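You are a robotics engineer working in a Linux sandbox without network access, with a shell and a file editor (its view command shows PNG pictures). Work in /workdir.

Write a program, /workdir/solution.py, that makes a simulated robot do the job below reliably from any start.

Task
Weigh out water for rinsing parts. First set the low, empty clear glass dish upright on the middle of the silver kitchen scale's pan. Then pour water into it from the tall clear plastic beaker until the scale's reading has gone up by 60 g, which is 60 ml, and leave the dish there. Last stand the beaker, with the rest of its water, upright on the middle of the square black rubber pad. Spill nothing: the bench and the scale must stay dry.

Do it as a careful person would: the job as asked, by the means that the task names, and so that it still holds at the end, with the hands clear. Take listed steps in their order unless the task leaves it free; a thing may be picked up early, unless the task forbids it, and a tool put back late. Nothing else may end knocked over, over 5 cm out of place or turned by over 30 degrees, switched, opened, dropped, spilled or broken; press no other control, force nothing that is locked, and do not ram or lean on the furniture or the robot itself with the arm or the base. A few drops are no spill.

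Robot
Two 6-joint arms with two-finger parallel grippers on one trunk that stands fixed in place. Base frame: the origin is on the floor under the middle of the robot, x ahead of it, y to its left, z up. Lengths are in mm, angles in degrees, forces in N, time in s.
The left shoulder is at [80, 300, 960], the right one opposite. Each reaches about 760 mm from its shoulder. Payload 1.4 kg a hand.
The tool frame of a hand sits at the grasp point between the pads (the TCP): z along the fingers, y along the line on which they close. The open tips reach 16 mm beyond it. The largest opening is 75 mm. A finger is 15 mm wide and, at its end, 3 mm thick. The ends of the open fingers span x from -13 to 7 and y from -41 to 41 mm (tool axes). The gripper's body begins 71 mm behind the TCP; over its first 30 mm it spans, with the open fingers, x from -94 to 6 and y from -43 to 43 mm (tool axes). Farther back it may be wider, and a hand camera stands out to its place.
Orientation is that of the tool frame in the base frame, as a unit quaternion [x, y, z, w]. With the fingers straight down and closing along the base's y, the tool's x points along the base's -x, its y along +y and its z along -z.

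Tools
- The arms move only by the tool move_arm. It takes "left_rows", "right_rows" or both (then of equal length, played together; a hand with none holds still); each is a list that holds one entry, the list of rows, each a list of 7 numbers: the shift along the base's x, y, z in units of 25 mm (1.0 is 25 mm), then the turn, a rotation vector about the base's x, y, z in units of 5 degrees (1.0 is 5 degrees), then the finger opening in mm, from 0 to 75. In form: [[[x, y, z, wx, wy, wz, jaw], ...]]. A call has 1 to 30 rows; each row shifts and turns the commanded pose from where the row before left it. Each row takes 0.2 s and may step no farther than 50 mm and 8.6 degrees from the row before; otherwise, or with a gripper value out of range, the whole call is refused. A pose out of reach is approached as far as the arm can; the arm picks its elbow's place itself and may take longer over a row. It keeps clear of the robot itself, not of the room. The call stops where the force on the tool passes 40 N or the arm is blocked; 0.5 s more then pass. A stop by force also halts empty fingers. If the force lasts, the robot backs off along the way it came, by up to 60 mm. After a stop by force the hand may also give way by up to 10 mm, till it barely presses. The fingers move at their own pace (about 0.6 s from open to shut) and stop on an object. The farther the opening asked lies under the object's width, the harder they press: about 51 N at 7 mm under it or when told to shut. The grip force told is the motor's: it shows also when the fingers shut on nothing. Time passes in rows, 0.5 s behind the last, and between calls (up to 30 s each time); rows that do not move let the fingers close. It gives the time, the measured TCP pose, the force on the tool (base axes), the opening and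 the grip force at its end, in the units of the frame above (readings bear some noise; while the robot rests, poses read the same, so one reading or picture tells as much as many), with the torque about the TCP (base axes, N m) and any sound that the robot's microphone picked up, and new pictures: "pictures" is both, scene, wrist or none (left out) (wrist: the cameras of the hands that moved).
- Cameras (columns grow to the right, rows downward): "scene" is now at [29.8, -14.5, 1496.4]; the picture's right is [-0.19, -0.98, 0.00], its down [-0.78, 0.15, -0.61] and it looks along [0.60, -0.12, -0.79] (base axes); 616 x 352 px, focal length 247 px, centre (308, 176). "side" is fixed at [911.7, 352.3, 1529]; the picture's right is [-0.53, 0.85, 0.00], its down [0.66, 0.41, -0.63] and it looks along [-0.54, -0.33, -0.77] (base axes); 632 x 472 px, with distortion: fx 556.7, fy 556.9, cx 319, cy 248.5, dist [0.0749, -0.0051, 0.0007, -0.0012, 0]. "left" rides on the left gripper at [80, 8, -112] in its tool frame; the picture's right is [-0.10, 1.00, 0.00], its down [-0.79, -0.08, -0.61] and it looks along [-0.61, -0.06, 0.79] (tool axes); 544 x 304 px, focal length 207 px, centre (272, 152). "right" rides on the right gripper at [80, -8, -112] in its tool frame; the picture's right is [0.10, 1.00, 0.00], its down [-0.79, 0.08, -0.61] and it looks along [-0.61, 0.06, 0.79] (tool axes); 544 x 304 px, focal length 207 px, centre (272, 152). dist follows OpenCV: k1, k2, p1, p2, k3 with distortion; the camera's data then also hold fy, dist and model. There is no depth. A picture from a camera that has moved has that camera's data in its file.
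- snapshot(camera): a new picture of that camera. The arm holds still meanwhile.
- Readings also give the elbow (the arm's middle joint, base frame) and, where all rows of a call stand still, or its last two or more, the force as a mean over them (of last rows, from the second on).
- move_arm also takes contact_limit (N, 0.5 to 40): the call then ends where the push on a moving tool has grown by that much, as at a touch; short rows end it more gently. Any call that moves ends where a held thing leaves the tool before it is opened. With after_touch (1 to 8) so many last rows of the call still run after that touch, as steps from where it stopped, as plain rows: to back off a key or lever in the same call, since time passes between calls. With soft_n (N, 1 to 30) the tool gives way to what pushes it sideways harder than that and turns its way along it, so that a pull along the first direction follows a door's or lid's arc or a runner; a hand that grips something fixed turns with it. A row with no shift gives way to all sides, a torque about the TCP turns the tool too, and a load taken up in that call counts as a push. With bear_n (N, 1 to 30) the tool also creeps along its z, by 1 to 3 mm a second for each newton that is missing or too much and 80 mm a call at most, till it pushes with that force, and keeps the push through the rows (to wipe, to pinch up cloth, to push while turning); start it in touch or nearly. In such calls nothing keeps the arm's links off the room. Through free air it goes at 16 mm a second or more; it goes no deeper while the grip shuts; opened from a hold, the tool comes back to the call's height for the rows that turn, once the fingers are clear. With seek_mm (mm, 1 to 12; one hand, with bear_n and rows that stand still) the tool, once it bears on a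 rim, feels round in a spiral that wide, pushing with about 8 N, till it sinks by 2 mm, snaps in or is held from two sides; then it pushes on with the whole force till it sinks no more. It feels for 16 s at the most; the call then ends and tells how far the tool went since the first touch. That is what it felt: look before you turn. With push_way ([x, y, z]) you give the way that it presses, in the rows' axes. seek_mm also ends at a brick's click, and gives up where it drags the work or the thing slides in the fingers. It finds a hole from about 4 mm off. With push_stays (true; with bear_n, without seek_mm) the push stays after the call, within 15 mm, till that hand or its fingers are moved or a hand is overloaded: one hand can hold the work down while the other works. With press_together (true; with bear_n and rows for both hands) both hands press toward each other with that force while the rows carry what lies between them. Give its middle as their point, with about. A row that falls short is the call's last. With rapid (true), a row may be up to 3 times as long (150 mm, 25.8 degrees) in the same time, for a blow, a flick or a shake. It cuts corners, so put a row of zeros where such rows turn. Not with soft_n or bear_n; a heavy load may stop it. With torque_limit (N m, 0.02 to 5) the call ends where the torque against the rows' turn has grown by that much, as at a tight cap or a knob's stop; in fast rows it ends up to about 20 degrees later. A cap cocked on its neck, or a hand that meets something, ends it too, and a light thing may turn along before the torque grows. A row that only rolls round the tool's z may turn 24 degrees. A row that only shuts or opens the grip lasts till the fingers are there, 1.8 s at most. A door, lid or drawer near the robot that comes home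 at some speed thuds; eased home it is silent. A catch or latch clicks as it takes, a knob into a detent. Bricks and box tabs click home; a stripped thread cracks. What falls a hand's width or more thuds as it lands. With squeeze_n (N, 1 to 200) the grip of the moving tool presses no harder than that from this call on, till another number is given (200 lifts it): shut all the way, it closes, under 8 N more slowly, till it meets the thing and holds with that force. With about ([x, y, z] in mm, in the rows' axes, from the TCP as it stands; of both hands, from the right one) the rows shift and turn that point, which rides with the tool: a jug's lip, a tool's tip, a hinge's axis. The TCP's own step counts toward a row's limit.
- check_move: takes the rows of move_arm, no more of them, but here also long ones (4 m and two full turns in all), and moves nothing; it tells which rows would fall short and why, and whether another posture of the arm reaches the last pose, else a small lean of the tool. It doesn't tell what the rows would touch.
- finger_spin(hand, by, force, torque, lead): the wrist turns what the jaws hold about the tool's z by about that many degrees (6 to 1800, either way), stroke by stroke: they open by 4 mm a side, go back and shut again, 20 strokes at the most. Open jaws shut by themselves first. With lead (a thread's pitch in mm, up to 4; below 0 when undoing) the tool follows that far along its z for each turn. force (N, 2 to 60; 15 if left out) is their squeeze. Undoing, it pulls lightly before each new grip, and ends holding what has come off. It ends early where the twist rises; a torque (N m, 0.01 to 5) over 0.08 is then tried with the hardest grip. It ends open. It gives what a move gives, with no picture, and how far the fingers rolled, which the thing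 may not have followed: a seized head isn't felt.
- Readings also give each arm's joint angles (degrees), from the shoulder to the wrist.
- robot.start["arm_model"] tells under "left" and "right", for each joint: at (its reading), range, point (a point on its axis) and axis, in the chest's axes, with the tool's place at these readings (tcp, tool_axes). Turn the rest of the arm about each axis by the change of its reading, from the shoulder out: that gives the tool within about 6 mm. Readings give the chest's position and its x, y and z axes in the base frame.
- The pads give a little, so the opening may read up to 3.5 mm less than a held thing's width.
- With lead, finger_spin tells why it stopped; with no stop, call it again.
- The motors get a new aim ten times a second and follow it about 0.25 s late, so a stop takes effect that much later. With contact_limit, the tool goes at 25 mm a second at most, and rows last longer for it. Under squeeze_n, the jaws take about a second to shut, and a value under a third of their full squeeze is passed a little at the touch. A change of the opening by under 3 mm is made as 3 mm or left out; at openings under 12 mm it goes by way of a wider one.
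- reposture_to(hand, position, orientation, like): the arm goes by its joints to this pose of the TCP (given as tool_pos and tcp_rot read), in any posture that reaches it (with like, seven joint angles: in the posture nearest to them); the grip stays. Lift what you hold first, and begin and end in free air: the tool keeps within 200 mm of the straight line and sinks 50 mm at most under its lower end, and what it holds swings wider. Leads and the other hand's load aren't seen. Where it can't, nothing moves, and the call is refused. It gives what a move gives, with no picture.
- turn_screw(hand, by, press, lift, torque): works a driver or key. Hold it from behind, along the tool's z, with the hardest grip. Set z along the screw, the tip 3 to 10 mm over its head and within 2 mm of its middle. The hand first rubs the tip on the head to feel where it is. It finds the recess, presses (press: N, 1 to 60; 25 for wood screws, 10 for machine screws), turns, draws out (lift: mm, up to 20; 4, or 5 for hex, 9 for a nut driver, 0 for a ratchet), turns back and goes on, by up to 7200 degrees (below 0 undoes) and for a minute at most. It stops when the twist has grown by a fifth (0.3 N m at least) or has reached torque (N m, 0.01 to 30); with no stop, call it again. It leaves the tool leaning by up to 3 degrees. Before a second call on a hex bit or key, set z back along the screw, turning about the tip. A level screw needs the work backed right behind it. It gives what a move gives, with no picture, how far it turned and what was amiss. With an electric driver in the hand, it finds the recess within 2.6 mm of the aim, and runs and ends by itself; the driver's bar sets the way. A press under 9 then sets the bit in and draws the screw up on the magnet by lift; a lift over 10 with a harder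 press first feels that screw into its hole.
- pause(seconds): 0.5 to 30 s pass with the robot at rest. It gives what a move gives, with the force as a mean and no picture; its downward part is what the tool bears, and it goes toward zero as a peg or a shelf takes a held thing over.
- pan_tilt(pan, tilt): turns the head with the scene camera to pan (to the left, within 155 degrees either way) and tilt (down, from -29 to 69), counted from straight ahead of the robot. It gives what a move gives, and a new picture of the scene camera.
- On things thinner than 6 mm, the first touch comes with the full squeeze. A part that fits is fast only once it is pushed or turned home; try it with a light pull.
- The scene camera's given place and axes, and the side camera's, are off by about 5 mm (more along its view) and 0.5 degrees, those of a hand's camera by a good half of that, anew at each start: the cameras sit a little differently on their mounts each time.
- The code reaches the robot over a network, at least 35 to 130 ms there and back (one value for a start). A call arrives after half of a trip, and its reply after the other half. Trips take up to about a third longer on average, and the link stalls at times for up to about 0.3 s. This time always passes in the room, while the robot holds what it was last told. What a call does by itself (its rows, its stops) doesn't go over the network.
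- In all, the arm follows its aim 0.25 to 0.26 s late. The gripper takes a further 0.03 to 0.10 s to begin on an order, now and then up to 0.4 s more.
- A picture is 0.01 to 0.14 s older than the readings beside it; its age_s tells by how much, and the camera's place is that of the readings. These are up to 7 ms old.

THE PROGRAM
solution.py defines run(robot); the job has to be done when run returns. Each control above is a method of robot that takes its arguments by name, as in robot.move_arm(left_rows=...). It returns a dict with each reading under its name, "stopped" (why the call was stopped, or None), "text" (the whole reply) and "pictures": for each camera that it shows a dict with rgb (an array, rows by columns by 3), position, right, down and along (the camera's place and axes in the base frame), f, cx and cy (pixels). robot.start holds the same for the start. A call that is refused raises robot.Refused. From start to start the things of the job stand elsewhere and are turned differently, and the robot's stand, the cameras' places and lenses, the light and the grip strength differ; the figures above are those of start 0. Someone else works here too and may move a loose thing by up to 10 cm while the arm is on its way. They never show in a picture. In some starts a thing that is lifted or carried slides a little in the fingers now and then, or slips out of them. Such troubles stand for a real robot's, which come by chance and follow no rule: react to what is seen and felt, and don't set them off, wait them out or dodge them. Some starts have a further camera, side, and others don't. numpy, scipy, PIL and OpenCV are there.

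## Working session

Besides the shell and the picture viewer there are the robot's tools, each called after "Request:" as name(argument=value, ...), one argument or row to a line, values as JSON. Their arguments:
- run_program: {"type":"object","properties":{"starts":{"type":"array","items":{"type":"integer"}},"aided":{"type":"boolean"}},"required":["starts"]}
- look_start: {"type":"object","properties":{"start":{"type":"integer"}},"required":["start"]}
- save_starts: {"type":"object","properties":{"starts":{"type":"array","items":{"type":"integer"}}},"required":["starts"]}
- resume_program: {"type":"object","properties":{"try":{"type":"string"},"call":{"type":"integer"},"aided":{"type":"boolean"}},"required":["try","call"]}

Start 0 reads:
clock: 0.0
left_tool_pos: [305.7, 302.2, 1032.8]
left_tcp_rot: [0.001, 1.0, 0.003, 0.0]
left_ft_force: [-0.1, 0.4, -1.0]
left_ft_torque: [0.01, -0.01, -0.02]
left_gripper_width: 75.1
left_grasp_force: 0.0
left_joint angles: [-0.2, 4.8, 0.0, 87.4, 87.7, 90.4, -0.3]
left_elbow: [102.1, 300.0, 1223.0]
right_tool_pos: [287.3, -165.3, 1031.8]
right_tcp_rot: [-0.001, 1.0, 0.002, -0.005]
right_ft_force: [0.1, -0.2, -0.3]
right_ft_torque: [0.01, 0.0, 0.0]
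right_gripper_width: 75.1
right_grasp_force: 0.1
right_joint angles: [26.2, 8.2, 0.0, 84.1, 88.2, 89.6, 26.1]
right_elbow: [111.8, -275.0, 1221.0]
chest position: [-0.1, -0.3, 960.0]
chest axes: [[1.0, -0.0004, 0.0], [0.0004, 1.0, 0.0], [0.0, 0.0, 1.0]]
head pan, tilt: [-10.8, 52.2]
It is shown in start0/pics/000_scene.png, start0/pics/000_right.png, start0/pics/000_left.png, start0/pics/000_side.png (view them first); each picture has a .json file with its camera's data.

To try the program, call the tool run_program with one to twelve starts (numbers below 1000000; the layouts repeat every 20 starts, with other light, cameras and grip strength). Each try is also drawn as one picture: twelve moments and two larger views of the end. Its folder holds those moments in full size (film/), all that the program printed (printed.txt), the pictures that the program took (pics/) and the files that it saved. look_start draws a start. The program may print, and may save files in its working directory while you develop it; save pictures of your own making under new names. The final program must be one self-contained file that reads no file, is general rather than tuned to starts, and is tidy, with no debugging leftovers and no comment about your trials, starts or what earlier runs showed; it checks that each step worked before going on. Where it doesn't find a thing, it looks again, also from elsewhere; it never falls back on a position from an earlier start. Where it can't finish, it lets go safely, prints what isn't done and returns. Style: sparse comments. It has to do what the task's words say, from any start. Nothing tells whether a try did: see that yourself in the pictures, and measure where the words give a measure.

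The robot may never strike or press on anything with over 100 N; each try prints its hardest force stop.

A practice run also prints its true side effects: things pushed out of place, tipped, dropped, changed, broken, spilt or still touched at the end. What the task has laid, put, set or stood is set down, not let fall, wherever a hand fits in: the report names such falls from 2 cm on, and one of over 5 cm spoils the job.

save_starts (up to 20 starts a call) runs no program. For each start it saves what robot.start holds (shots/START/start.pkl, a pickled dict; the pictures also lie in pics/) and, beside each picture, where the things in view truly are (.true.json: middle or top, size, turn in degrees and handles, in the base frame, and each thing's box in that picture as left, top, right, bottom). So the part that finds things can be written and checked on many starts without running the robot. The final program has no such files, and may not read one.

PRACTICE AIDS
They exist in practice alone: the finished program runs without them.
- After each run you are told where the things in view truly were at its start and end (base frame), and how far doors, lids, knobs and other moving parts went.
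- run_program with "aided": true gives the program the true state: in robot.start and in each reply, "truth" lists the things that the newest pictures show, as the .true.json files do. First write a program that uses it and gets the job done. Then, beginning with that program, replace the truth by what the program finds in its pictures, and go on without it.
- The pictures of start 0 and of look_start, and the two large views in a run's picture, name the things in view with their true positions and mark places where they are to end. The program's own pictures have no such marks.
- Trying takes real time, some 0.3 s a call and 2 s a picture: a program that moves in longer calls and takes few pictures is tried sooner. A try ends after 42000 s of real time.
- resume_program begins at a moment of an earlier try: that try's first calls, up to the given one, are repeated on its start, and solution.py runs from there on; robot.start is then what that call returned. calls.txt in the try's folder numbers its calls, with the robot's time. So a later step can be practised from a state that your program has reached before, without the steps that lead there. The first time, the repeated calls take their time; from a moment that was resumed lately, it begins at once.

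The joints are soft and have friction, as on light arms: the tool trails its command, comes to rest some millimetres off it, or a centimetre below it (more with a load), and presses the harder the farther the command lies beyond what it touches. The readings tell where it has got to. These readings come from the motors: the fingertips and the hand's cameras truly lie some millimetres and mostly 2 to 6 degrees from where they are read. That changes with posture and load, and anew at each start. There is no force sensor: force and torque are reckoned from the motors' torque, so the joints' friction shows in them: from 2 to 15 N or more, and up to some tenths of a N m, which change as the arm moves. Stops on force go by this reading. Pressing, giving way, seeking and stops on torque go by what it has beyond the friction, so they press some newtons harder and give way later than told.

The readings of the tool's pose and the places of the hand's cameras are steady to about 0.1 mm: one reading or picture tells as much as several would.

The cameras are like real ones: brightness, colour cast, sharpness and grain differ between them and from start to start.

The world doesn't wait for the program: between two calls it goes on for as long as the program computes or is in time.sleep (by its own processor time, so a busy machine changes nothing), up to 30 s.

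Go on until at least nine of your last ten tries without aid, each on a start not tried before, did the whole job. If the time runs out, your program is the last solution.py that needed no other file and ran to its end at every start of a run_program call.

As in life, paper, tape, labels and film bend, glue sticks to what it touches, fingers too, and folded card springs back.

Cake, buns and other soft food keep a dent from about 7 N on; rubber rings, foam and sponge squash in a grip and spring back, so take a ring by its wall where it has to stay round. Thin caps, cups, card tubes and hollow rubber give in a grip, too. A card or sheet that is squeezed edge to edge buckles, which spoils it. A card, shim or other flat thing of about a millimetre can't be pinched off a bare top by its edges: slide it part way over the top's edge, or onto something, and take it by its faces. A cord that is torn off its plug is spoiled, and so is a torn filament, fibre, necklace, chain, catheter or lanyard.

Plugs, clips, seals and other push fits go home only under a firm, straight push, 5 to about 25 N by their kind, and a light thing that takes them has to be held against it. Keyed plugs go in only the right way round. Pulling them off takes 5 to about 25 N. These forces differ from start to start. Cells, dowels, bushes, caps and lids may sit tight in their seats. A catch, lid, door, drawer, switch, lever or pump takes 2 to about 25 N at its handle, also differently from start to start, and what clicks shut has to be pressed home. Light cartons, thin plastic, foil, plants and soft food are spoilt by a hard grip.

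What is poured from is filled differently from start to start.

```bash
cd /workdir; ls -laR . | head -50; cat start0/pics/*.json; nproc; free -g; python3 -c "import cv2, scipy, numpy, sys; print(cv2.__version__, scipy.__version__, numpy.__version__, sys.version)"
```

```text
.:
total 16
drwxr-xr-x  4 agent agent 4096 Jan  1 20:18 .
drwxr-xr-x 22 root  root  4096 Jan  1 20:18 ..
drwxr-xr-x  2 agent agent 4096 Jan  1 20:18 pics
drwxr-xr-x  3 agent agent 4096 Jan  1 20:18 start0

./pics:
total 8
drwxr-xr-x 2 agent agent 4096 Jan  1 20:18 .
drwxr-xr-x 4 agent agent 4096 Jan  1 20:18 ..

./start0:
total 12
drwxr-xr-x 3 agent agent 4096 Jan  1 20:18 .
drwxr-xr-x 4 agent agent 4096 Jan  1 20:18 ..
drwxr-xr-x 2 agent agent 4096 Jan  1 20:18 pics

./start0/pics:
total 1268
drwxr-xr-x 2 agent agent   4096 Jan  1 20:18 .
drwxr-xr-x 3 agent agent   4096 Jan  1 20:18 ..
-rw-r--r-- 1 agent agent    195 Jan  1  1970 000_left.json
-rw-r--r-- 1 agent agent 237461 Jan  1  1970 000_left.png
-rw-r--r-- 1 agent agent    197 Jan  1  1970 000_right.json
-rw-r--r-- 1 agent agent 275347 Jan  1  1970 000_right.png
-rw-r--r-- 1 agent agent    192 Jan  1  1970 000_scene.json
-rw-r--r-- 1 agent agent 301358 Jan  1  1970 000_scene.png
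-rw-r--r-- 1 agent agent    275 Jan  1  1970 000_side.json
-rw-r--r-- 1 agent agent 454136 Jan  1  1970 000_side.png
{"position": [225.7, 309.8, 1145.4], "right": [0.0983, 0.9952, 0.0072], "down": [0.7881, -0.0823, 0.61], "along": [0.6076, -0.0543, -0.7923], "f": 207.3, "cx": 272.0, "cy": 152.0, "age_s": 0.027}{"position": [208.4, -174.0, 1144.5], "right": [-0.0998, 0.9951, 0.0042], "down": [0.7942, 0.0771, 0.6027], "along": [0.5994, 0.0634, -0.7979], "f": 207.3, "cx": 272.0, "cy": 152.0, "age_s": 0.029}{"position": [29.8, -14.5, 1496.4], "right": [-0.188, -0.9822, 0.0], "down": [-0.7759, 0.1485, -0.6132], "along": [0.6022, -0.1153, -0.79], "f": 247.2, "cx": 308.0, "cy": 176.0, "age_s": 0.04}{"position": [911.7, 352.3, 1529.0], "right": [-0.5286, 0.8489, 0.0], "down": [0.6578, 0.4096, -0.6321], "along": [-0.5366, -0.3341, -0.7749], "f": 556.7, "cx": 319.0, "cy": 248.5, "fy": 556.9, "dist": [0.0749, -0.0051, 0.0007, -0.0012, 0], "model": "radial", "age_s": 0.046}2
               total        used        free      shared  buff/cache   available
Mem:               3           0           3           0           0           3
Swap:              0           0           0
4.12.0 1.16.1 2.3.5 3.13.15 (main, Aug  5 2026, 12:25:43) [GCC 15.3.0]
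```

View /workdir/start0/pics/000_scene.png

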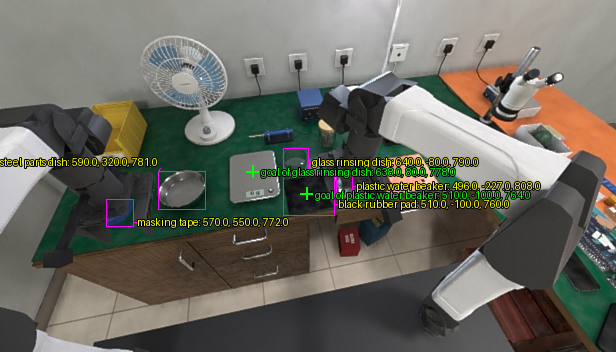

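View /workdir/start0/pics/000_right.png

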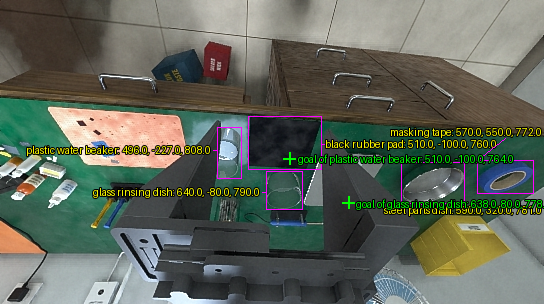

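View /workdir/start0/pics/000_left.png

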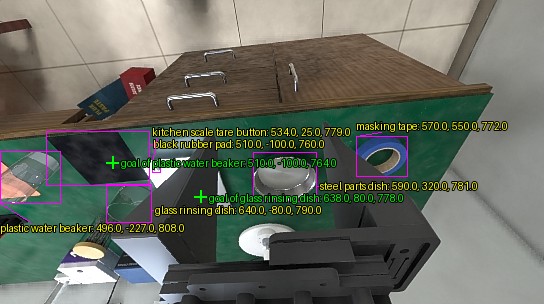

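View /workdir/start0/pics/000_side.png

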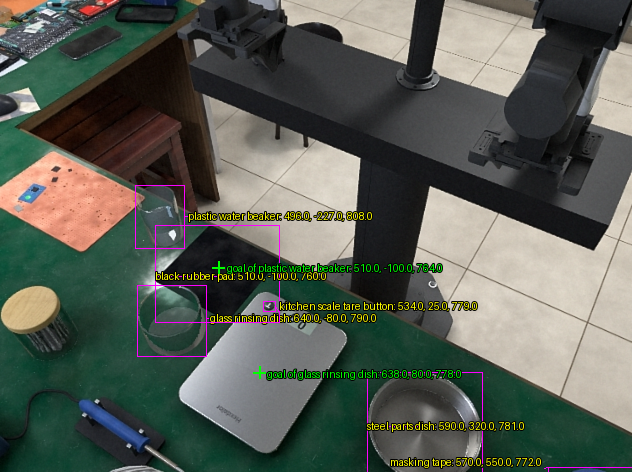

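Request:
save_starts(
  starts=[0,1,2,3,4,5,6,7,8,9,10,11,12,13,14,15,16,17,18,19],
)

```text
shots/0: start.pkl, pics/000_scene.true.json, pics/000_right.true.json, pics/000_left.true.json, pics/000_side.true.json
shots/1: start.pkl, pics/000_scene.true.json, pics/000_right.true.json, pics/000_left.true.json, pics/000_side.true.json
shots/2: start.pkl, pics/000_scene.true.json, pics/000_right.true.json, pics/000_left.true.json, pics/000_side.true.json
shots/3: start.pkl, pics/000_scene.true.json, pics/000_right.true.json, pics/000_left.true.json, pics/000_side.true.json
shots/4: start.pkl, pics/000_scene.true.json, pics/000_right.true.json, pics/000_left.true.json, pics/000_side.true.json
shots/5: start.pkl, pics/000_scene.true.json, pics/000_right.true.json, pics/000_left.true.json, pics/000_side.true.json
shots/6: start.pkl, pics/000_scene.true.json, pics/000_right.true.json, pics/000_left.true.json, pics/000_side.true.json
shots/7: start.pkl, pics/000_scene.true.json, pics/000_right.true.json, pics/000_left.true.json, pics/000_side.true.json
shots/8: start.pkl, pics/000_scene.true.json, pics/000_right.true.json, pics/000_left.true.json, pics/000_side.true.json
shots/9: start.pkl, pics/000_scene.true.json, pics/000_right.true.json, pics/000_left.true.json, pics/000_side.true.json
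shots/10: start.pkl, pics/000_scene.true.json, pics/000_right.true.json, pics/000_left.true.json, pics/000_side.true.json
shots/11: start.pkl, pics/000_scene.true.json, pics/000_right.true.json, pics/000_left.true.json, pics/000_side.true.json
shots/12: start.pkl, pics/000_scene.true.json, pics/000_right.true.json, pics/000_left.true.json, pics/000_side.true.json
shots/13: start.pkl, pics/000_scene.true.json, pics/000_right.true.json, pics/000_left.true.json, pics/000_side.true.json
shots/14: start.pkl, pics/000_scene.true.json, pics/000_right.true.json, pics/000_left.true.json, pics/000_side.true.json
shots/15: start.pkl, pics/000_scene.true.json, pics/000_right.true.json, pics/000_left.true.json, pics/000_side.true.json
shots/16: start.pkl, pics/000_scene.true.json, pics/000_right.true.json, pics/000_left.true.json, pics/000_side.true.json
shots/17: start.pkl, pics/000_scene.true.json, pics/000_right.true.json, pics/000_left.true.json, pics/000_side.true.json
shots/18: start.pkl, pics/000_scene.true.json, pics/000_right.true.json, pics/000_left.true.json, pics/000_side.true.json
shots/19: start.pkl, pics/000_scene.true.json, pics/000_right.true.json, pics/000_left.true.json, pics/000_side.true.json
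```

```bash
cd /workdir; ls shots/0 shots/0/pics shots/1/pics; cat shots/0/pics/000_scene.true.json; echo; cat shots/0/pics/000_side.true.json; python3 -c "
import pickle
d=pickle.load(open('shots/0/start.pkl','rb'))
for k,v in d.items():
    if k=='pictures':
        for c,p in v.items(): print(c,{a:(b if a!='rgb' else b.shape) for a,b in p.items()})
    else: print(k,':',v)
"
```

```text
shots/0:
pics
start.pkl

shots/0/pics:
000_left.json
000_left.png
000_left.true.json
000_right.json
000_right.png
000_right.true.json
000_scene.json
000_scene.png
000_scene.true.json
000_side.json
000_side.png
000_side.true.json

shots/1/pics:
000_left.json
000_left.png
000_left.true.json
000_right.json
000_right.png
000_right.true.json
000_scene.json
000_scene.png
000_scene.true.json
000_side.json
000_side.png
000_side.true.json
{"time_s": 0.0, "things": [{"name": "glass rinsing dish", "centre": [640.0, -80.0, 790.0], "size": [92.0, 92.0, 60.0], "yaw": -1.0, "tilt": 0, "foot_top_z": [760.0, 820.0], "box": [283, 148, 308, 175]}, {"name": "kitchen scale pan", "top": [638.0, 80.0, 778.0], "size": [146.0, 140.0], "yaw": -90.0}, {"name": "plastic water beaker", "centre": [496.0, -227.0, 808.0], "size": [64.0, 62.0, 95.0], "yaw": 3.0, "tilt": 0, "foot_top_z": [760.0, 855.0], "box": [336, 173, 352, 197]}, {"name": "black rubber pad", "centre": [510.0, -100.0, 760.0], "size": [150.0, 156.0, 1.0], "yaw": 180.0, "tilt": 0, "foot_top_z": [760.0, 761.0], "box": [283, 174, 334, 215]}, {"name": "steel parts dish", "centre": [590.0, 320.0, 781.0], "size": [150.0, 146.0, 42.0], "yaw": 180.0, "tilt": 0, "foot_top_z": [760.0, 802.0], "box": [158, 171, 205, 209]}, {"name": "kitchen scale tare button", "centre": [534.0, 25.0, 779.0], "handles": [[534.0, 25.0, 781.0]], "moves": "slides", "axis": [0.0, 0.0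, -1.0], "now": -0.0, "shut_open": [0.0, 2.0]}, {"name": "masking tape", "centre": [570.0, 550.0, 772.0], "size": [112.0, 112.0, 25.0], "yaw": 180.0, "tilt": 0, "foot_top_z": [760.0, 785.0], "box": [106, 199, 133, 226]}]}
{"time_s": 0.0, "things": [{"name": "glass rinsing dish", "centre": [640.0, -80.0, 790.0], "size": [92.0, 92.0, 60.0], "yaw": -1.0, "tilt": 0, "foot_top_z": [760.0, 820.0], "box": [137, 285, 206, 356]}, {"name": "kitchen scale pan", "top": [638.0, 80.0, 778.0], "size": [146.0, 140.0], "yaw": -90.0}, {"name": "plastic water beaker", "centre": [496.0, -227.0, 808.0], "size": [64.0, 62.0, 95.0], "yaw": 3.0, "tilt": 0, "foot_top_z": [760.0, 855.0], "box": [135, 185, 184, 248]}, {"name": "black rubber pad", "centre": [510.0, -100.0, 760.0], "size": [150.0, 156.0, 1.0], "yaw": 180.0, "tilt": 0, "foot_top_z": [760.0, 761.0], "box": [155, 225, 279, 322]}, {"name": "steel parts dish", "centre": [590.0, 320.0, 781.0], "size": [150.0, 146.0, 42.0], "yaw": 180.0, "tilt": 0, "foot_top_z": [760.0, 802.0], "box": [367, 372, 482, 485]}, {"name": "kitchen scale tare button", "centre": [534.0, 25.0, 779.0], "handles": [[534.0, 25.0, 781.0]], "moves": "slides", "axis": [0.0, 0.0, -1.0], "now": -0.0, "shut_open": [0.0, 2.0], "box": [263, 301, 275, 311]}, {"name": "masking tape", "centre": [570.0, 550.0, 772.0], "size": [112.0, 112.0, 25.0], "yaw": 180.0, "tilt": 0, "foot_top_z": [760.0, 785.0], "box": [548, 467, 644, 504]}]}stopped : None
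text : clock: 0.0
left_tool_pos: [305.7, 302.2, 1032.8]
left_tcp_rot: [0.001, 1.0, 0.003, 0.0]
left_ft_force: [-0.1, 0.4, -1.0]
left_ft_torque: [0.01, -0.01, -0.02]
left_gripper_width: 75.1
left_grasp_force: 0.0
left_joint angles: [-0.2, 4.8, 0.0, 87.4, 87.7, 90.4, -0.3]
left_elbow: [102.1, 300.0, 1223.0]
right_tool_pos: [287.3, -165.3, 1031.8]
right_tcp_rot: [-0.001, 1.0, 0.002, -0.005]
right_ft_force: [0.1, -0.2, -0.3]
right_ft_torque: [0.01, 0.0, 0.0]
right_gripper_width: 75.1
right_grasp_force: 0.1
right_joint angles: [26.2, 8.2, 0.0, 84.1, 88.2, 89.6, 26.1]
right_elbow: [111.8, -275.0, 1221.0]
chest position: [-0.1, -0.3, 960.0]
chest axes: [[1.0, -0.0004, 0.0], [0.0004, 1.0, 0.0], [0.0, 0.0, 1.0]]
head pan, tilt: [-10.8, 52.2]
clock : 0.0
left_tool_pos : [305.7, 302.2, 1032.8]
left_tcp_rot : [0.001, 1.0, 0.003, 0.0]
left_ft_force : [-0.1, 0.4, -1.0]
left_ft_torque : [0.01, -0.01, -0.02]
left_gripper_width : 75.1
left_grasp_force : 0.0
left_joint angles : [-0.2, 4.8, 0.0, 87.4, 87.7, 90.4, -0.3]
left_elbow : [102.1, 300.0, 1223.0]
right_tool_pos : [287.3, -165.3, 1031.8]
right_tcp_rot : [-0.001, 1.0, 0.002, -0.005]
right_ft_force : [0.1, -0.2, -0.3]
right_ft_torque : [0.01, 0.0, 0.0]
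right_gripper_width : 75.1
right_grasp_force : 0.1
right_joint angles : [26.2, 8.2, 0.0, 84.1, 88.2, 89.6, 26.1]
right_elbow : [111.8, -275.0, 1221.0]
chest position : [-0.1, -0.3, 960.0]
chest axes : [[1.0, -0.0004, 0.0], [0.0004, 1.0, 0.0], [0.0, 0.0, 1.0]]
head pan, tilt : [-10.8, 52.2]
scene {'position': array([  29.8,  -14.5, 1496.4]), 'right': array([-0.188 , -0.9822,  0.    ]), 'down': array([-0.7759,  0.1485, -0.6132]), 'along': array([ 0.6022, -0.1153, -0.79  ]), 'f': 247.2, 'cx': 308.0, 'cy': 176.0, 'age_s': 0.04, 'rgb': (352, 616, 3)}
right {'position': array([ 208.4, -174. , 1144.5]), 'right': array([-0.0998,  0.9951,  0.0042]), 'down': array([0.7942, 0.0771, 0.6027]), 'along': array([ 0.5994,  0.0634, -0.7979]), 'f': 207.3, 'cx': 272.0, 'cy': 152.0, 'age_s': 0.029, 'rgb': (304, 544, 3)}
left {'position': array([ 225.7,  309.8, 1145.4]), 'right': array([0.0983, 0.9952, 0.0072]), 'down': array([ 0.7881, -0.0823,  0.61  ]), 'along': array([ 0.6076, -0.0543, -0.7923]), 'f': 207.3, 'cx': 272.0, 'cy': 152.0, 'age_s': 0.027, 'rgb': (304, 544, 3)}
side {'position': array([ 911.7,  352.3, 1529. ]), 'right': array([-0.5286,  0.8489,  0.    ]), 'down': array([ 0.6578,  0.4096, -0.6321]), 'along': array([-0.5366, -0.3341, -0.7749]), 'f': 556.7, 'cx': 319.0, 'cy': 248.5, 'fy': 556.9, 'dist': array([ 0.0749, -0.0051,  0.0007, -0.0012,  0.    ]), 'model': 'radial', 'age_s': 0.046, 'rgb': (472, 632, 3)}
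arm_model : {'left': {'at': [-0.19, 4.85, 0.0, 87.42, 87.75, 90.42, -0.26], 'range': [[-148.0, 173.0], [-88.0, 118.0], [0.0, 0.0], [2.0, 175.0], [-88.0, 88.0], [2.0, 178.0], [-118.0, 118.0]], 'point': [[60.0, 300.0, -40.9], [80.0, 300.0, 0.0], [80.0, 300.0, 0.0], [102.3, 300.1, 263.1], [349.5, 300.9, 313.3], [389.0, 301.1, 239.3], [349.5, 301.2, 204.0]], 'axis': [[0.0, 0.0, -1.0], [-0.0033, 1.0, 0.0], [0.0, 0.0, 0.0], [-0.0033, 1.0, 0.0], [-0.0033, 1.0, 0.0], [1.0, 0.0033, -0.0002], [0.0002, -0.0073, 1.0]], 'slides': [False, False, False, False, False, False, False], 'tcp': [305.4, 302.2, 73.0], 'tool_axes': [[-1.0, 0.0011, 0.0002], [0.0011, 1.0, 0.0073], [-0.0002, 0.0073, -1.0]]}, 'right': {'at': [26.19, 8.21, 0.0, 84.07, 88.19, 89.59, 26.07], 'range': [[-148.0, 173.0], [-88.0, 118.0], [0.0, 0.0], [2.0, 175.0], [-88.0, 88.0], [2.0, 178.0], [-118.0, 118.0]], 'point': [[60.0, -300.0, -40.9], [77.9, -291.1, 0.0], [77.9, -291.1, 0.0], [111.8, -274.5, 261.3], [333.6, -165.4, 311.5], [368.5, -148.3, 237.2], [332.7, -165.6, 202.2]], 'axis': [[0.0, 0.0, 1.0], [-0.4414, 0.8973, 0.0], [0.0, 0.0, 0.0], [-0.4414, 0.8973, 0.0], [-0.4414, 0.8973, 0.0], [-0.8973, -0.4414, 0.0081], [-0.0104, 0.0028, -0.9999]], 'slides': [False, False, False, False, False, False, False], 'tcp': [287.3, -165.3, 71.7], 'tool_axes': [[-0.9999, -0.0022, 0.0104], [-0.0022, 1.0, 0.0029], [-0.0104, 0.0028, -0.9999]]}}
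```

```bash
cd /workdir; cat > tab.py <<'E'
import json,glob,pickle,sys
for s in map(int,sys.argv[1:]):
    th={}
    for f in glob.glob(f'shots/{s}/pics/*.true.json'):
        for t in json.load(open(f))['things']: th[t['name']]=t
    d=pickle.load(open(f'shots/{s}/start.pkl','rb'))
    print('==',s,list(d['pictures']), d['left_tool_pos'],d['right_tool_pos'],d['head pan, tilt'], d['pictures']['scene']['position'], d['pictures']['scene']['f'], d['pictures']['left']['f'], d['chest position'])
    for n in sorted(th):
        t=th[n]; print('   ',n,t.get('centre',t.get('top')),t.get('size'),t.get('yaw'))
E
python3 tab.py $(seq 0 19)
```

```text
== 0 ['scene', 'right', 'left', 'side'] [305.7, 302.2, 1032.8] [287.3, -165.3, 1031.8] [-10.8, 52.2] [  29.8  -14.5 1496.4] 247.2 207.3 [-0.1, -0.3, 960.0]
    black rubber pad [510.0, -100.0, 760.0] [150.0, 156.0, 1.0] 180.0
    glass rinsing dish [640.0, -80.0, 790.0] [92.0, 92.0, 60.0] -1.0
    kitchen scale pan [638.0, 80.0, 778.0] [146.0, 140.0] -90.0
    kitchen scale tare button [534.0, 25.0, 779.0] None None
    masking tape [570.0, 550.0, 772.0] [112.0, 112.0, 25.0] 180.0
    plastic water beaker [496.0, -227.0, 808.0] [64.0, 62.0, 95.0] 3.0
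    steel parts dish [590.0, 320.0, 781.0] [150.0, 146.0, 42.0] 180.0
== 1 ['scene', 'right', 'left', 'side'] [256.3, 95.4, 1030.5] [245.8, -120.4, 1030.9] [-6.7, 51.0] [  31.8   -9.1 1498. ] 234.8 207.3 [0.1, 0.1, 960.0]
    black rubber pad [460.0, -50.0, 760.0] [150.0, 156.0, 1.0] 180.0
    glass rinsing dish [623.0, -22.0, 790.0] [92.0, 92.0, 60.0] 177.0
    kitchen scale [570.0, 130.0, 769.0] [170.0, 220.0, 18.0] -90.0
    kitchen scale pan [588.0, 130.0, 778.0] [146.0, 140.0] -90.0
    kitchen scale tare button [484.0, 75.0, 779.0] None None
    plastic water beaker [428.0, -225.0, 808.0] [64.0, 62.0, 95.0] -150.0
== 2 ['scene', 'right', 'left', 'side'] [306.2, 300.0, 1031.1] [313.8, -237.4, 1030.9] [-14.0, 56.3] [  24.6  -17.6 1491.1] 256.4 207.3 [-0.1, -0.2, 960.0]
    black rubber pad [499.0, -116.0, 760.0] [150.0, 156.0, 1.0] -171.0
    glass rinsing dish [676.0, -130.0, 790.0] [92.0, 92.0, 60.0] 90.0
    kitchen scale pan [638.0, 80.0, 778.0] [146.0, 140.0] -90.0
    kitchen scale tare button [534.0, 25.0, 779.0] None None
    masking tape [570.0, 550.0, 772.0] [112.0, 112.0, 25.0] 180.0
    plastic water beaker [543.0, -278.0, 808.0] [64.0, 62.0, 95.0] -135.0
    salmon soldering mat [525.0, -448.0, 761.0] [160.0, 250.0, 2.0] 180.0
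    square processor chip [480.0, -525.0, 763.0] [14.0, 14.0, 1.0] -172.0
    steel parts dish [590.0, 320.0, 781.0] [150.0, 146.0, 42.0] 180.0
== 3 ['scene', 'right', 'left', 'side'] [249.8, 107.7, 1031.8] [245.9, -116.2, 1031.7] [-18.3, 56.2] [  23.1  -22.8 1491.1] 253.3 207.3 [0.1, 0.0, 960.0]
    black rubber pad [510.0, -50.0, 760.0] [150.0, 156.0, 1.0] -180.0
    glass rinsing dish [675.0, -37.0, 790.0] [92.0, 92.0, 60.0] 72.0
    kitchen scale pan [638.0, 130.0, 778.0] [146.0, 140.0] -90.0
    kitchen scale tare button [534.0, 75.0, 779.0] None None
    plastic water beaker [483.0, -185.0, 808.0] [64.0, 62.0, 95.0] -21.0
== 4 ['scene', 'right', 'left', 'side'] [305.4, 299.4, 1029.5] [318.7, -228.9, 1029.9] [-23.3, 61.1] [  15.6  -26.5 1485.2] 218.4 207.3 [0.1, 0.1, 960.0]
    black memory chip [452.0, -504.0, 763.0] [13.0, 10.0, 1.0] -149.0
    black rubber pad [460.0, -100.0, 760.0] [150.0, 156.0, 1.0] 180.0
    blue repaired board [500.0, -510.0, 764.0] [46.0, 30.0, 3.0] -168.0
    cotton bud pot [700.0, -230.0, 807.0] [74.0, 74.0, 95.0] 180.0
    cut shield lid [540.0, -500.0, 763.0] [18.0, 11.0, 1.0] -103.0
    glass rinsing dish [640.0, -92.0, 790.0] [92.0, 92.0, 60.0] -20.0
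    kitchen scale [570.0, 80.0, 769.0] [170.0, 220.0, 18.0] -90.0
    kitchen scale pan [588.0, 80.0, 778.0] [146.0, 140.0] -90.0
    kitchen scale tare button [484.0, 25.0, 779.0] None None
    masking tape [520.0, 550.0, 772.0] [112.0, 112.0, 25.0] 180.0
    plastic water beaker [416.0, -242.0, 808.0] [64.0, 62.0, 95.0] 104.0
    salmon soldering mat [475.0, -448.0, 761.0] [160.0, 250.0, 2.0] 180.0
    square processor chip [430.0, -525.0, 763.0] [14.0, 14.0, 1.0] -172.0
    steel parts dish [540.0, 320.0, 781.0] [150.0, 146.0, 42.0] 180.0
== 5 ['scene', 'right', 'left', 'side'] [248.8, 110.4, 1031.1] [280.4, -181.6, 1031.0] [-10.6, 52.3] [  29.7  -14.2 1496.3] 265.3 207.3 [0.1, 0.2, 960.1]
    black rubber pad [498.0, -52.0, 760.0] [150.0, 156.0, 1.0] -179.0
    glass rinsing dish [677.0, -53.0, 790.0] [92.0, 92.0, 60.0] -97.0
    kitchen scale pan [638.0, 130.0, 778.0] [146.0, 140.0] -90.0
    kitchen scale tare button [534.0, 75.0, 779.0] None None
    plastic water beaker [575.0, -199.0, 808.0] [64.0, 62.0, 95.0] -85.0
    salmon soldering mat [525.0, -398.0, 761.0] [160.0, 250.0, 2.0] 180.0
    square processor chip [480.0, -475.0, 763.0] [14.0, 14.0, 1.0] -172.0
== 6 ['scene', 'right', 'left', 'side'] [305.5, 299.6, 1031.5] [243.1, -122.4, 1031.7] [12.7, 54.1] [  27.3   16.5 1493.9] 290.3 207.3 [0.0, 0.0, 960.1]
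    black rubber pad [506.0, -63.0, 760.0] [150.0, 156.0, 1.0] -91.0
    glass rinsing dish [663.0, -77.0, 790.0] [92.0, 92.0, 60.0] 169.0
    kitchen scale [620.0, 130.0, 769.0] [170.0, 220.0, 18.0] -90.0
    kitchen scale pan [638.0, 130.0, 778.0] [146.0, 140.0] -90.0
    kitchen scale tare button [534.0, 75.0, 779.0] None None
    plastic water beaker [500.0, -230.0, 808.0] [64.0, 62.0, 95.0] -62.0
    steel parts dish [590.0, 370.0, 781.0] [150.0, 146.0, 42.0] 180.0
== 7 ['scene', 'right', 'left', 'side'] [249.3, 108.8, 1031.4] [257.3, -93.1, 1029.6] [-1.7, 57.6] [  25.1   -2.1 1489.3] 213.7 207.3 [0.1, 0.0, 960.1]
    black rubber pad [510.0, 0.0, 760.0] [150.0, 156.0, 1.0] 180.0
    glass rinsing dish [678.0, 3.0, 790.0] [92.0, 92.0, 60.0] 96.0
    kitchen scale pan [638.0, 180.0, 778.0] [146.0, 140.0] -90.0
    kitchen scale tare button [534.0, 125.0, 779.0] None None
    plastic water beaker [547.0, -123.0, 808.0] [64.0, 62.0, 95.0] -118.0
== 8 ['scene', 'right', 'left', 'side'] [255.1, 99.9, 1030.2] [248.9, -114.1, 1031.4] [11.7, 48.1] [  33.3   16.4 1502. ] 234.2 207.3 [-0.1, 0.1, 960.1]
    black rubber pad [510.0, -50.0, 760.0] [150.0, 156.0, 1.0] 180.0
    glass rinsing dish [686.0, -64.0, 790.0] [92.0, 92.0, 60.0] -82.0
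    kitchen scale [620.0, 130.0, 769.0] [170.0, 220.0, 18.0] -90.0
    kitchen scale pan [638.0, 130.0, 778.0] [146.0, 140.0] -90.0
    kitchen scale tare button [534.0, 75.0, 779.0] None None
    plastic water beaker [484.0, -195.0, 808.0] [64.0, 62.0, 95.0] -97.0
== 9 ['scene', 'right', 'left', 'side'] [305.7, 299.8, 1031.1] [253.4, -103.3, 1030.4] [-9.4, 54.8] [  27.3  -12.2 1493. ] 217.6 207.3 [-0.2, 0.0, 960.0]
    black rubber pad [510.0, -50.0, 760.0] [150.0, 156.0, 1.0] 180.0
    glass rinsing dish [675.0, -31.0, 790.0] [92.0, 92.0, 60.0] -103.0
    kitchen scale [620.0, 130.0, 769.0] [170.0, 220.0, 18.0] -90.0
    kitchen scale pan [638.0, 130.0, 778.0] [146.0, 140.0] -90.0
    kitchen scale tare button [534.0, 75.0, 779.0] None None
    plastic water beaker [528.0, -217.0, 808.0] [64.0, 62.0, 95.0] 18.0
    steel parts dish [590.0, 370.0, 781.0] [150.0, 146.0, 42.0] 180.0
== 10 ['scene', 'right', 'left', 'side'] [306.5, 300.9, 1031.6] [315.1, -237.8, 1031.5] [-5.4, 46.3] [  36.3   -7.9 1504.6] 279.0 207.3 [0.1, -0.1, 960.0]
    black memory chip [502.0, -504.0, 763.0] [13.0, 10.0, 1.0] -149.0
    black rubber pad [510.0, -100.0, 760.0] [150.0, 156.0, 1.0] 180.0
    blue repaired board [550.0, -510.0, 764.0] [46.0, 30.0, 3.0] -168.0
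    glass rinsing dish [678.0, -112.0, 790.0] [92.0, 92.0, 60.0] 2.0
    kitchen scale pan [638.0, 80.0, 778.0] [146.0, 140.0] -90.0
    kitchen scale tare button [534.0, 25.0, 779.0] None None
    masking tape [570.0, 550.0, 772.0] [112.0, 112.0, 25.0] 180.0
    plastic water beaker [522.0, -273.0, 808.0] [64.0, 62.0, 95.0] 85.0
    salmon soldering mat [525.0, -448.0, 761.0] [160.0, 250.0, 2.0] 180.0
    square processor chip [480.0, -525.0, 763.0] [14.0, 14.0, 1.0] -172.0
    steel parts dish [590.0, 320.0, 781.0] [150.0, 146.0, 42.0] 180.0
== 11 ['scene', 'right', 'left', 'side'] [251.6, 107.3, 1030.7] [279.3, -180.0, 1030.9] [-23.4, 50.4] [  26.4  -31.4 1498.9] 267.7 207.3 [-0.2, 0.0, 959.9]
    black memory chip [452.0, -454.0, 763.0] [13.0, 10.0, 1.0] -149.0
    black rubber pad [447.0, -66.0, 760.0] [150.0, 156.0, 1.0] 100.0
    blue repaired board [500.0, -460.0, 764.0] [46.0, 30.0, 3.0] -168.0
    glass rinsing dish [601.0, -27.0, 790.0] [92.0, 92.0, 60.0] -99.0
    kitchen scale [570.0, 130.0, 769.0] [170.0, 220.0, 18.0] -90.0
    kitchen scale pan [588.0, 130.0, 778.0] [146.0, 140.0] -90.0
    kitchen scale tare button [484.0, 75.0, 779.0] None None
    plastic water beaker [467.0, -215.0, 808.0] [64.0, 62.0, 95.0] 66.0
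    salmon soldering mat [475.0, -398.0, 761.0] [160.0, 250.0, 2.0] 180.0
    square processor chip [430.0, -475.0, 763.0] [14.0, 14.0, 1.0] -172.0
== 12 ['scene', 'right', 'left', 'side'] [246.9, 112.2, 1030.7] [292.9, -166.4, 1034.2] [3.3, 57.7] [  24.9    4.1 1489.3] 292.7 207.3 [0.2, -0.2, 959.9]
    black memory chip [502.0, -404.0, 763.0] [13.0, 10.0, 1.0] -149.0
    black rubber pad [514.0, -17.0, 760.0] [150.0, 156.0, 1.0] 85.0
    blue repaired board [550.0, -410.0, 764.0] [46.0, 30.0, 3.0] -168.0
    glass rinsing dish [687.0, -27.0, 790.0] [92.0, 92.0, 60.0] 2.0
    kitchen scale pan [638.0, 180.0, 778.0] [146.0, 140.0] -90.0
    kitchen scale tare button [534.0, 125.0, 779.0] None None
    plastic water beaker [494.0, -174.0, 808.0] [64.0, 62.0, 95.0] 64.0
    salmon soldering mat [525.0, -348.0, 761.0] [160.0, 250.0, 2.0] 180.0
    square processor chip [480.0, -425.0, 763.0] [14.0, 14.0, 1.0] -172.0
== 13 ['scene', 'right', 'left', 'side'] [306.7, 299.7, 1030.3] [287.2, -173.1, 1030.7] [14.2, 51.3] [  29.6   19.1 1497.6] 229.2 207.3 [0.1, 0.1, 960.0]
    black rubber pad [510.0, -100.0, 760.0] [150.0, 156.0, 1.0] 180.0
    glass rinsing dish [681.0, -126.0, 790.0] [92.0, 92.0, 60.0] -89.0
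    kitchen scale pan [638.0, 80.0, 778.0] [146.0, 140.0] -90.0
    kitchen scale tare button [534.0, 25.0, 779.0] None None
    masking tape [570.0, 550.0, 772.0] [112.0, 112.0, 25.0] 180.0
    plastic water beaker [571.0, -247.0, 808.0] [64.0, 62.0, 95.0] -106.0
    steel parts dish [590.0, 320.0, 781.0] [150.0, 146.0, 42.0] 180.0
== 14 ['scene', 'right', 'left', 'side'] [248.4, 113.0, 1031.4] [296.4, -154.1, 1030.4] [22.3, 54.5] [  23.1   28.3 1493.3] 246.7 207.3 [0.1, -0.2, 960.1]
    black memory chip [452.0, -404.0, 763.0] [13.0, 10.0, 1.0] -149.0
    black rubber pad [447.0, -5.0, 760.0] [150.0, 156.0, 1.0] -98.0
    blue repaired board [500.0, -410.0, 764.0] [46.0, 30.0, 3.0] -168.0
    cut shield lid [540.0, -400.0, 763.0] [18.0, 11.0, 1.0] -103.0
    glass rinsing dish [582.0, -40.0, 790.0] [92.0, 92.0, 60.0] 90.0
    kitchen scale [570.0, 180.0, 769.0] [170.0, 220.0, 18.0] -90.0
    kitchen scale pan [588.0, 180.0, 778.0] [146.0, 140.0] -90.0
    kitchen scale tare button [484.0, 125.0, 779.0] None None
    plastic water beaker [507.0, -171.0, 808.0] [64.0, 62.0, 95.0] 59.0
    salmon soldering mat [475.0, -348.0, 761.0] [160.0, 250.0, 2.0] 180.0
    square processor chip [430.0, -425.0, 763.0] [14.0, 14.0, 1.0] -172.0
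== 15 ['scene', 'right', 'left', 'side'] [256.5, 95.4, 1030.3] [299.8, -149.8, 1029.9] [-9.4, 43.4] [  38.   -13.9 1508.8] 251.9 207.3 [-0.0, -0.0, 959.9]
    black rubber pad [510.0, -50.0, 760.0] [150.0, 156.0, 1.0] 180.0
    glass rinsing dish [673.0, -46.0, 790.0] [92.0, 92.0, 60.0] -68.0
    kitchen scale pan [638.0, 130.0, 778.0] [146.0, 140.0] -90.0
    kitchen scale tare button [534.0, 75.0, 779.0] None None
    plastic water beaker [536.0, -179.0, 808.0] [64.0, 62.0, 95.0] -106.0
    salmon soldering mat [525.0, -398.0, 761.0] [160.0, 250.0, 2.0] 180.0
== 16 ['scene', 'right', 'left', 'side'] [305.5, 301.2, 1030.8] [284.2, -175.4, 1031.6] [19.3, 65.3] [  12.4   20.5 1480.4] 226.1 207.3 [0.1, -0.1, 959.9]
    black rubber pad [508.0, -62.0, 760.0] [150.0, 156.0, 1.0] 3.0
    glass rinsing dish [648.0, -158.0, 790.0] [92.0, 92.0, 60.0] 7.0
    kitchen scale [620.0, 130.0, 769.0] [170.0, 220.0, 18.0] -90.0
    kitchen scale pan [638.0, 130.0, 778.0] [146.0, 140.0] -90.0
    kitchen scale tare button [534.0, 75.0, 779.0] None None
    plastic water beaker [496.0, -189.0, 808.0] [64.0, 62.0, 95.0] 28.0
    salmon soldering mat [525.0, -398.0, 761.0] [160.0, 250.0, 2.0] 180.0
    square processor chip [480.0, -475.0, 763.0] [14.0, 14.0, 1.0] -172.0
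    steel parts dish [590.0, 370.0, 781.0] [150.0, 146.0, 42.0] 180.0
== 17 ['scene', 'right', 'left', 'side'] [306.3, 299.4, 1030.6] [295.0, -154.5, 1029.9] [-21.2, 48.8] [  28.9  -29.  1501. ] 221.1 207.3 [0.0, -0.0, 960.0]
    black rubber pad [560.0, -50.0, 760.0] [150.0, 156.0, 1.0] 180.0
    glass rinsing dish [698.0, -57.0, 790.0] [92.0, 92.0, 60.0] 80.0
    kitchen scale pan [688.0, 130.0, 778.0] [146.0, 140.0] -90.0
    kitchen scale tare button [584.0, 75.0, 779.0] None None
    plastic water beaker [514.0, -230.0, 808.0] [64.0, 62.0, 95.0] -20.0
    steel parts dish [640.0, 370.0, 781.0] [150.0, 146.0, 42.0] 180.0
== 18 ['scene', 'right', 'left', 'side'] [252.0, 104.6, 1030.8] [293.8, -163.9, 1034.1] [16.0, 60.0] [  19.8   18.9 1486.6] 270.7 207.3 [-0.2, 0.1, 959.9]
    black memory chip [452.0, -454.0, 763.0] [13.0, 10.0, 1.0] -149.0
    black rubber pad [460.0, -50.0, 760.0] [150.0, 156.0, 1.0] 180.0
    glass rinsing dish [598.0, -22.0, 790.0] [92.0, 92.0, 60.0] -90.0
    kitchen scale [570.0, 130.0, 769.0] [170.0, 220.0, 18.0] -90.0
    kitchen scale pan [588.0, 130.0, 778.0] [146.0, 140.0] -90.0
    kitchen scale tare button [484.0, 75.0, 779.0] None None
    plastic water beaker [462.0, -215.0, 808.0] [64.0, 62.0, 95.0] -165.0
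    salmon soldering mat [475.0, -398.0, 761.0] [160.0, 250.0, 2.0] 180.0
    square processor chip [430.0, -475.0, 763.0] [14.0, 14.0, 1.0] -172.0
== 19 ['scene', 'right', 'left', 'side'] [246.4, 116.5, 1031.6] [287.3, -174.7, 1031.0] [0.2, 54.1] [2.9100e+01 3.0000e-01 1.4938e+03] 232.6 207.3 [-0.1, 0.0, 960.1]
    black memory chip [452.0, -454.0, 763.0] [13.0, 10.0, 1.0] -149.0
    black rubber pad [460.0, -50.0, 760.0] [150.0, 156.0, 1.0] 180.0
    blue repaired board [500.0, -460.0, 764.0] [46.0, 30.0, 3.0] -168.0
    glass rinsing dish [635.0, -29.0, 790.0] [92.0, 92.0, 60.0] 64.0
    kitchen scale [570.0, 130.0, 769.0] [170.0, 220.0, 18.0] -90.0
    kitchen scale pan [588.0, 130.0, 778.0] [146.0, 140.0] -90.0
    kitchen scale tare button [484.0, 75.0, 779.0] None None
    plastic water beaker [475.0, -176.0, 808.0] [64.0, 62.0, 95.0] -8.0
    salmon soldering mat [475.0, -398.0, 761.0] [160.0, 250.0, 2.0] 180.0
    square processor chip [430.0, -475.0, 763.0] [14.0, 14.0, 1.0] -172.0
```

```bash
cd /workdir; mkdir -p v; cat > mont.py <<'E'
import pickle,sys,numpy as np,cv2
cam=sys.argv[1]; out=sys.argv[2]; ims=[]
for s in map(int,sys.argv[3:]):
    d=pickle.load(open(f'shots/{s}/start.pkl','rb'))
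    if cam not in d['pictures']: continue
    im=d['pictures'][cam]['rgb'].copy()
    cv2.putText(im,str(s),(5,20),0,0.7,(255,255,0),2)
    ims.append(im)
while len(ims)%3: ims.append(ims[0]*0)
cv2.imwrite(out,np.vstack([np.hstack(ims[i:i+3]) for i in range(0,len(ims),3)])[...,::-1])
E
python3 mont.py scene v/a.png 0 1 2 3 4 5 6 7 8; python3 mont.py scene v/b.png 9 10 11 12 13 14 15 16 17 18 19
```

```text
(no output)
```

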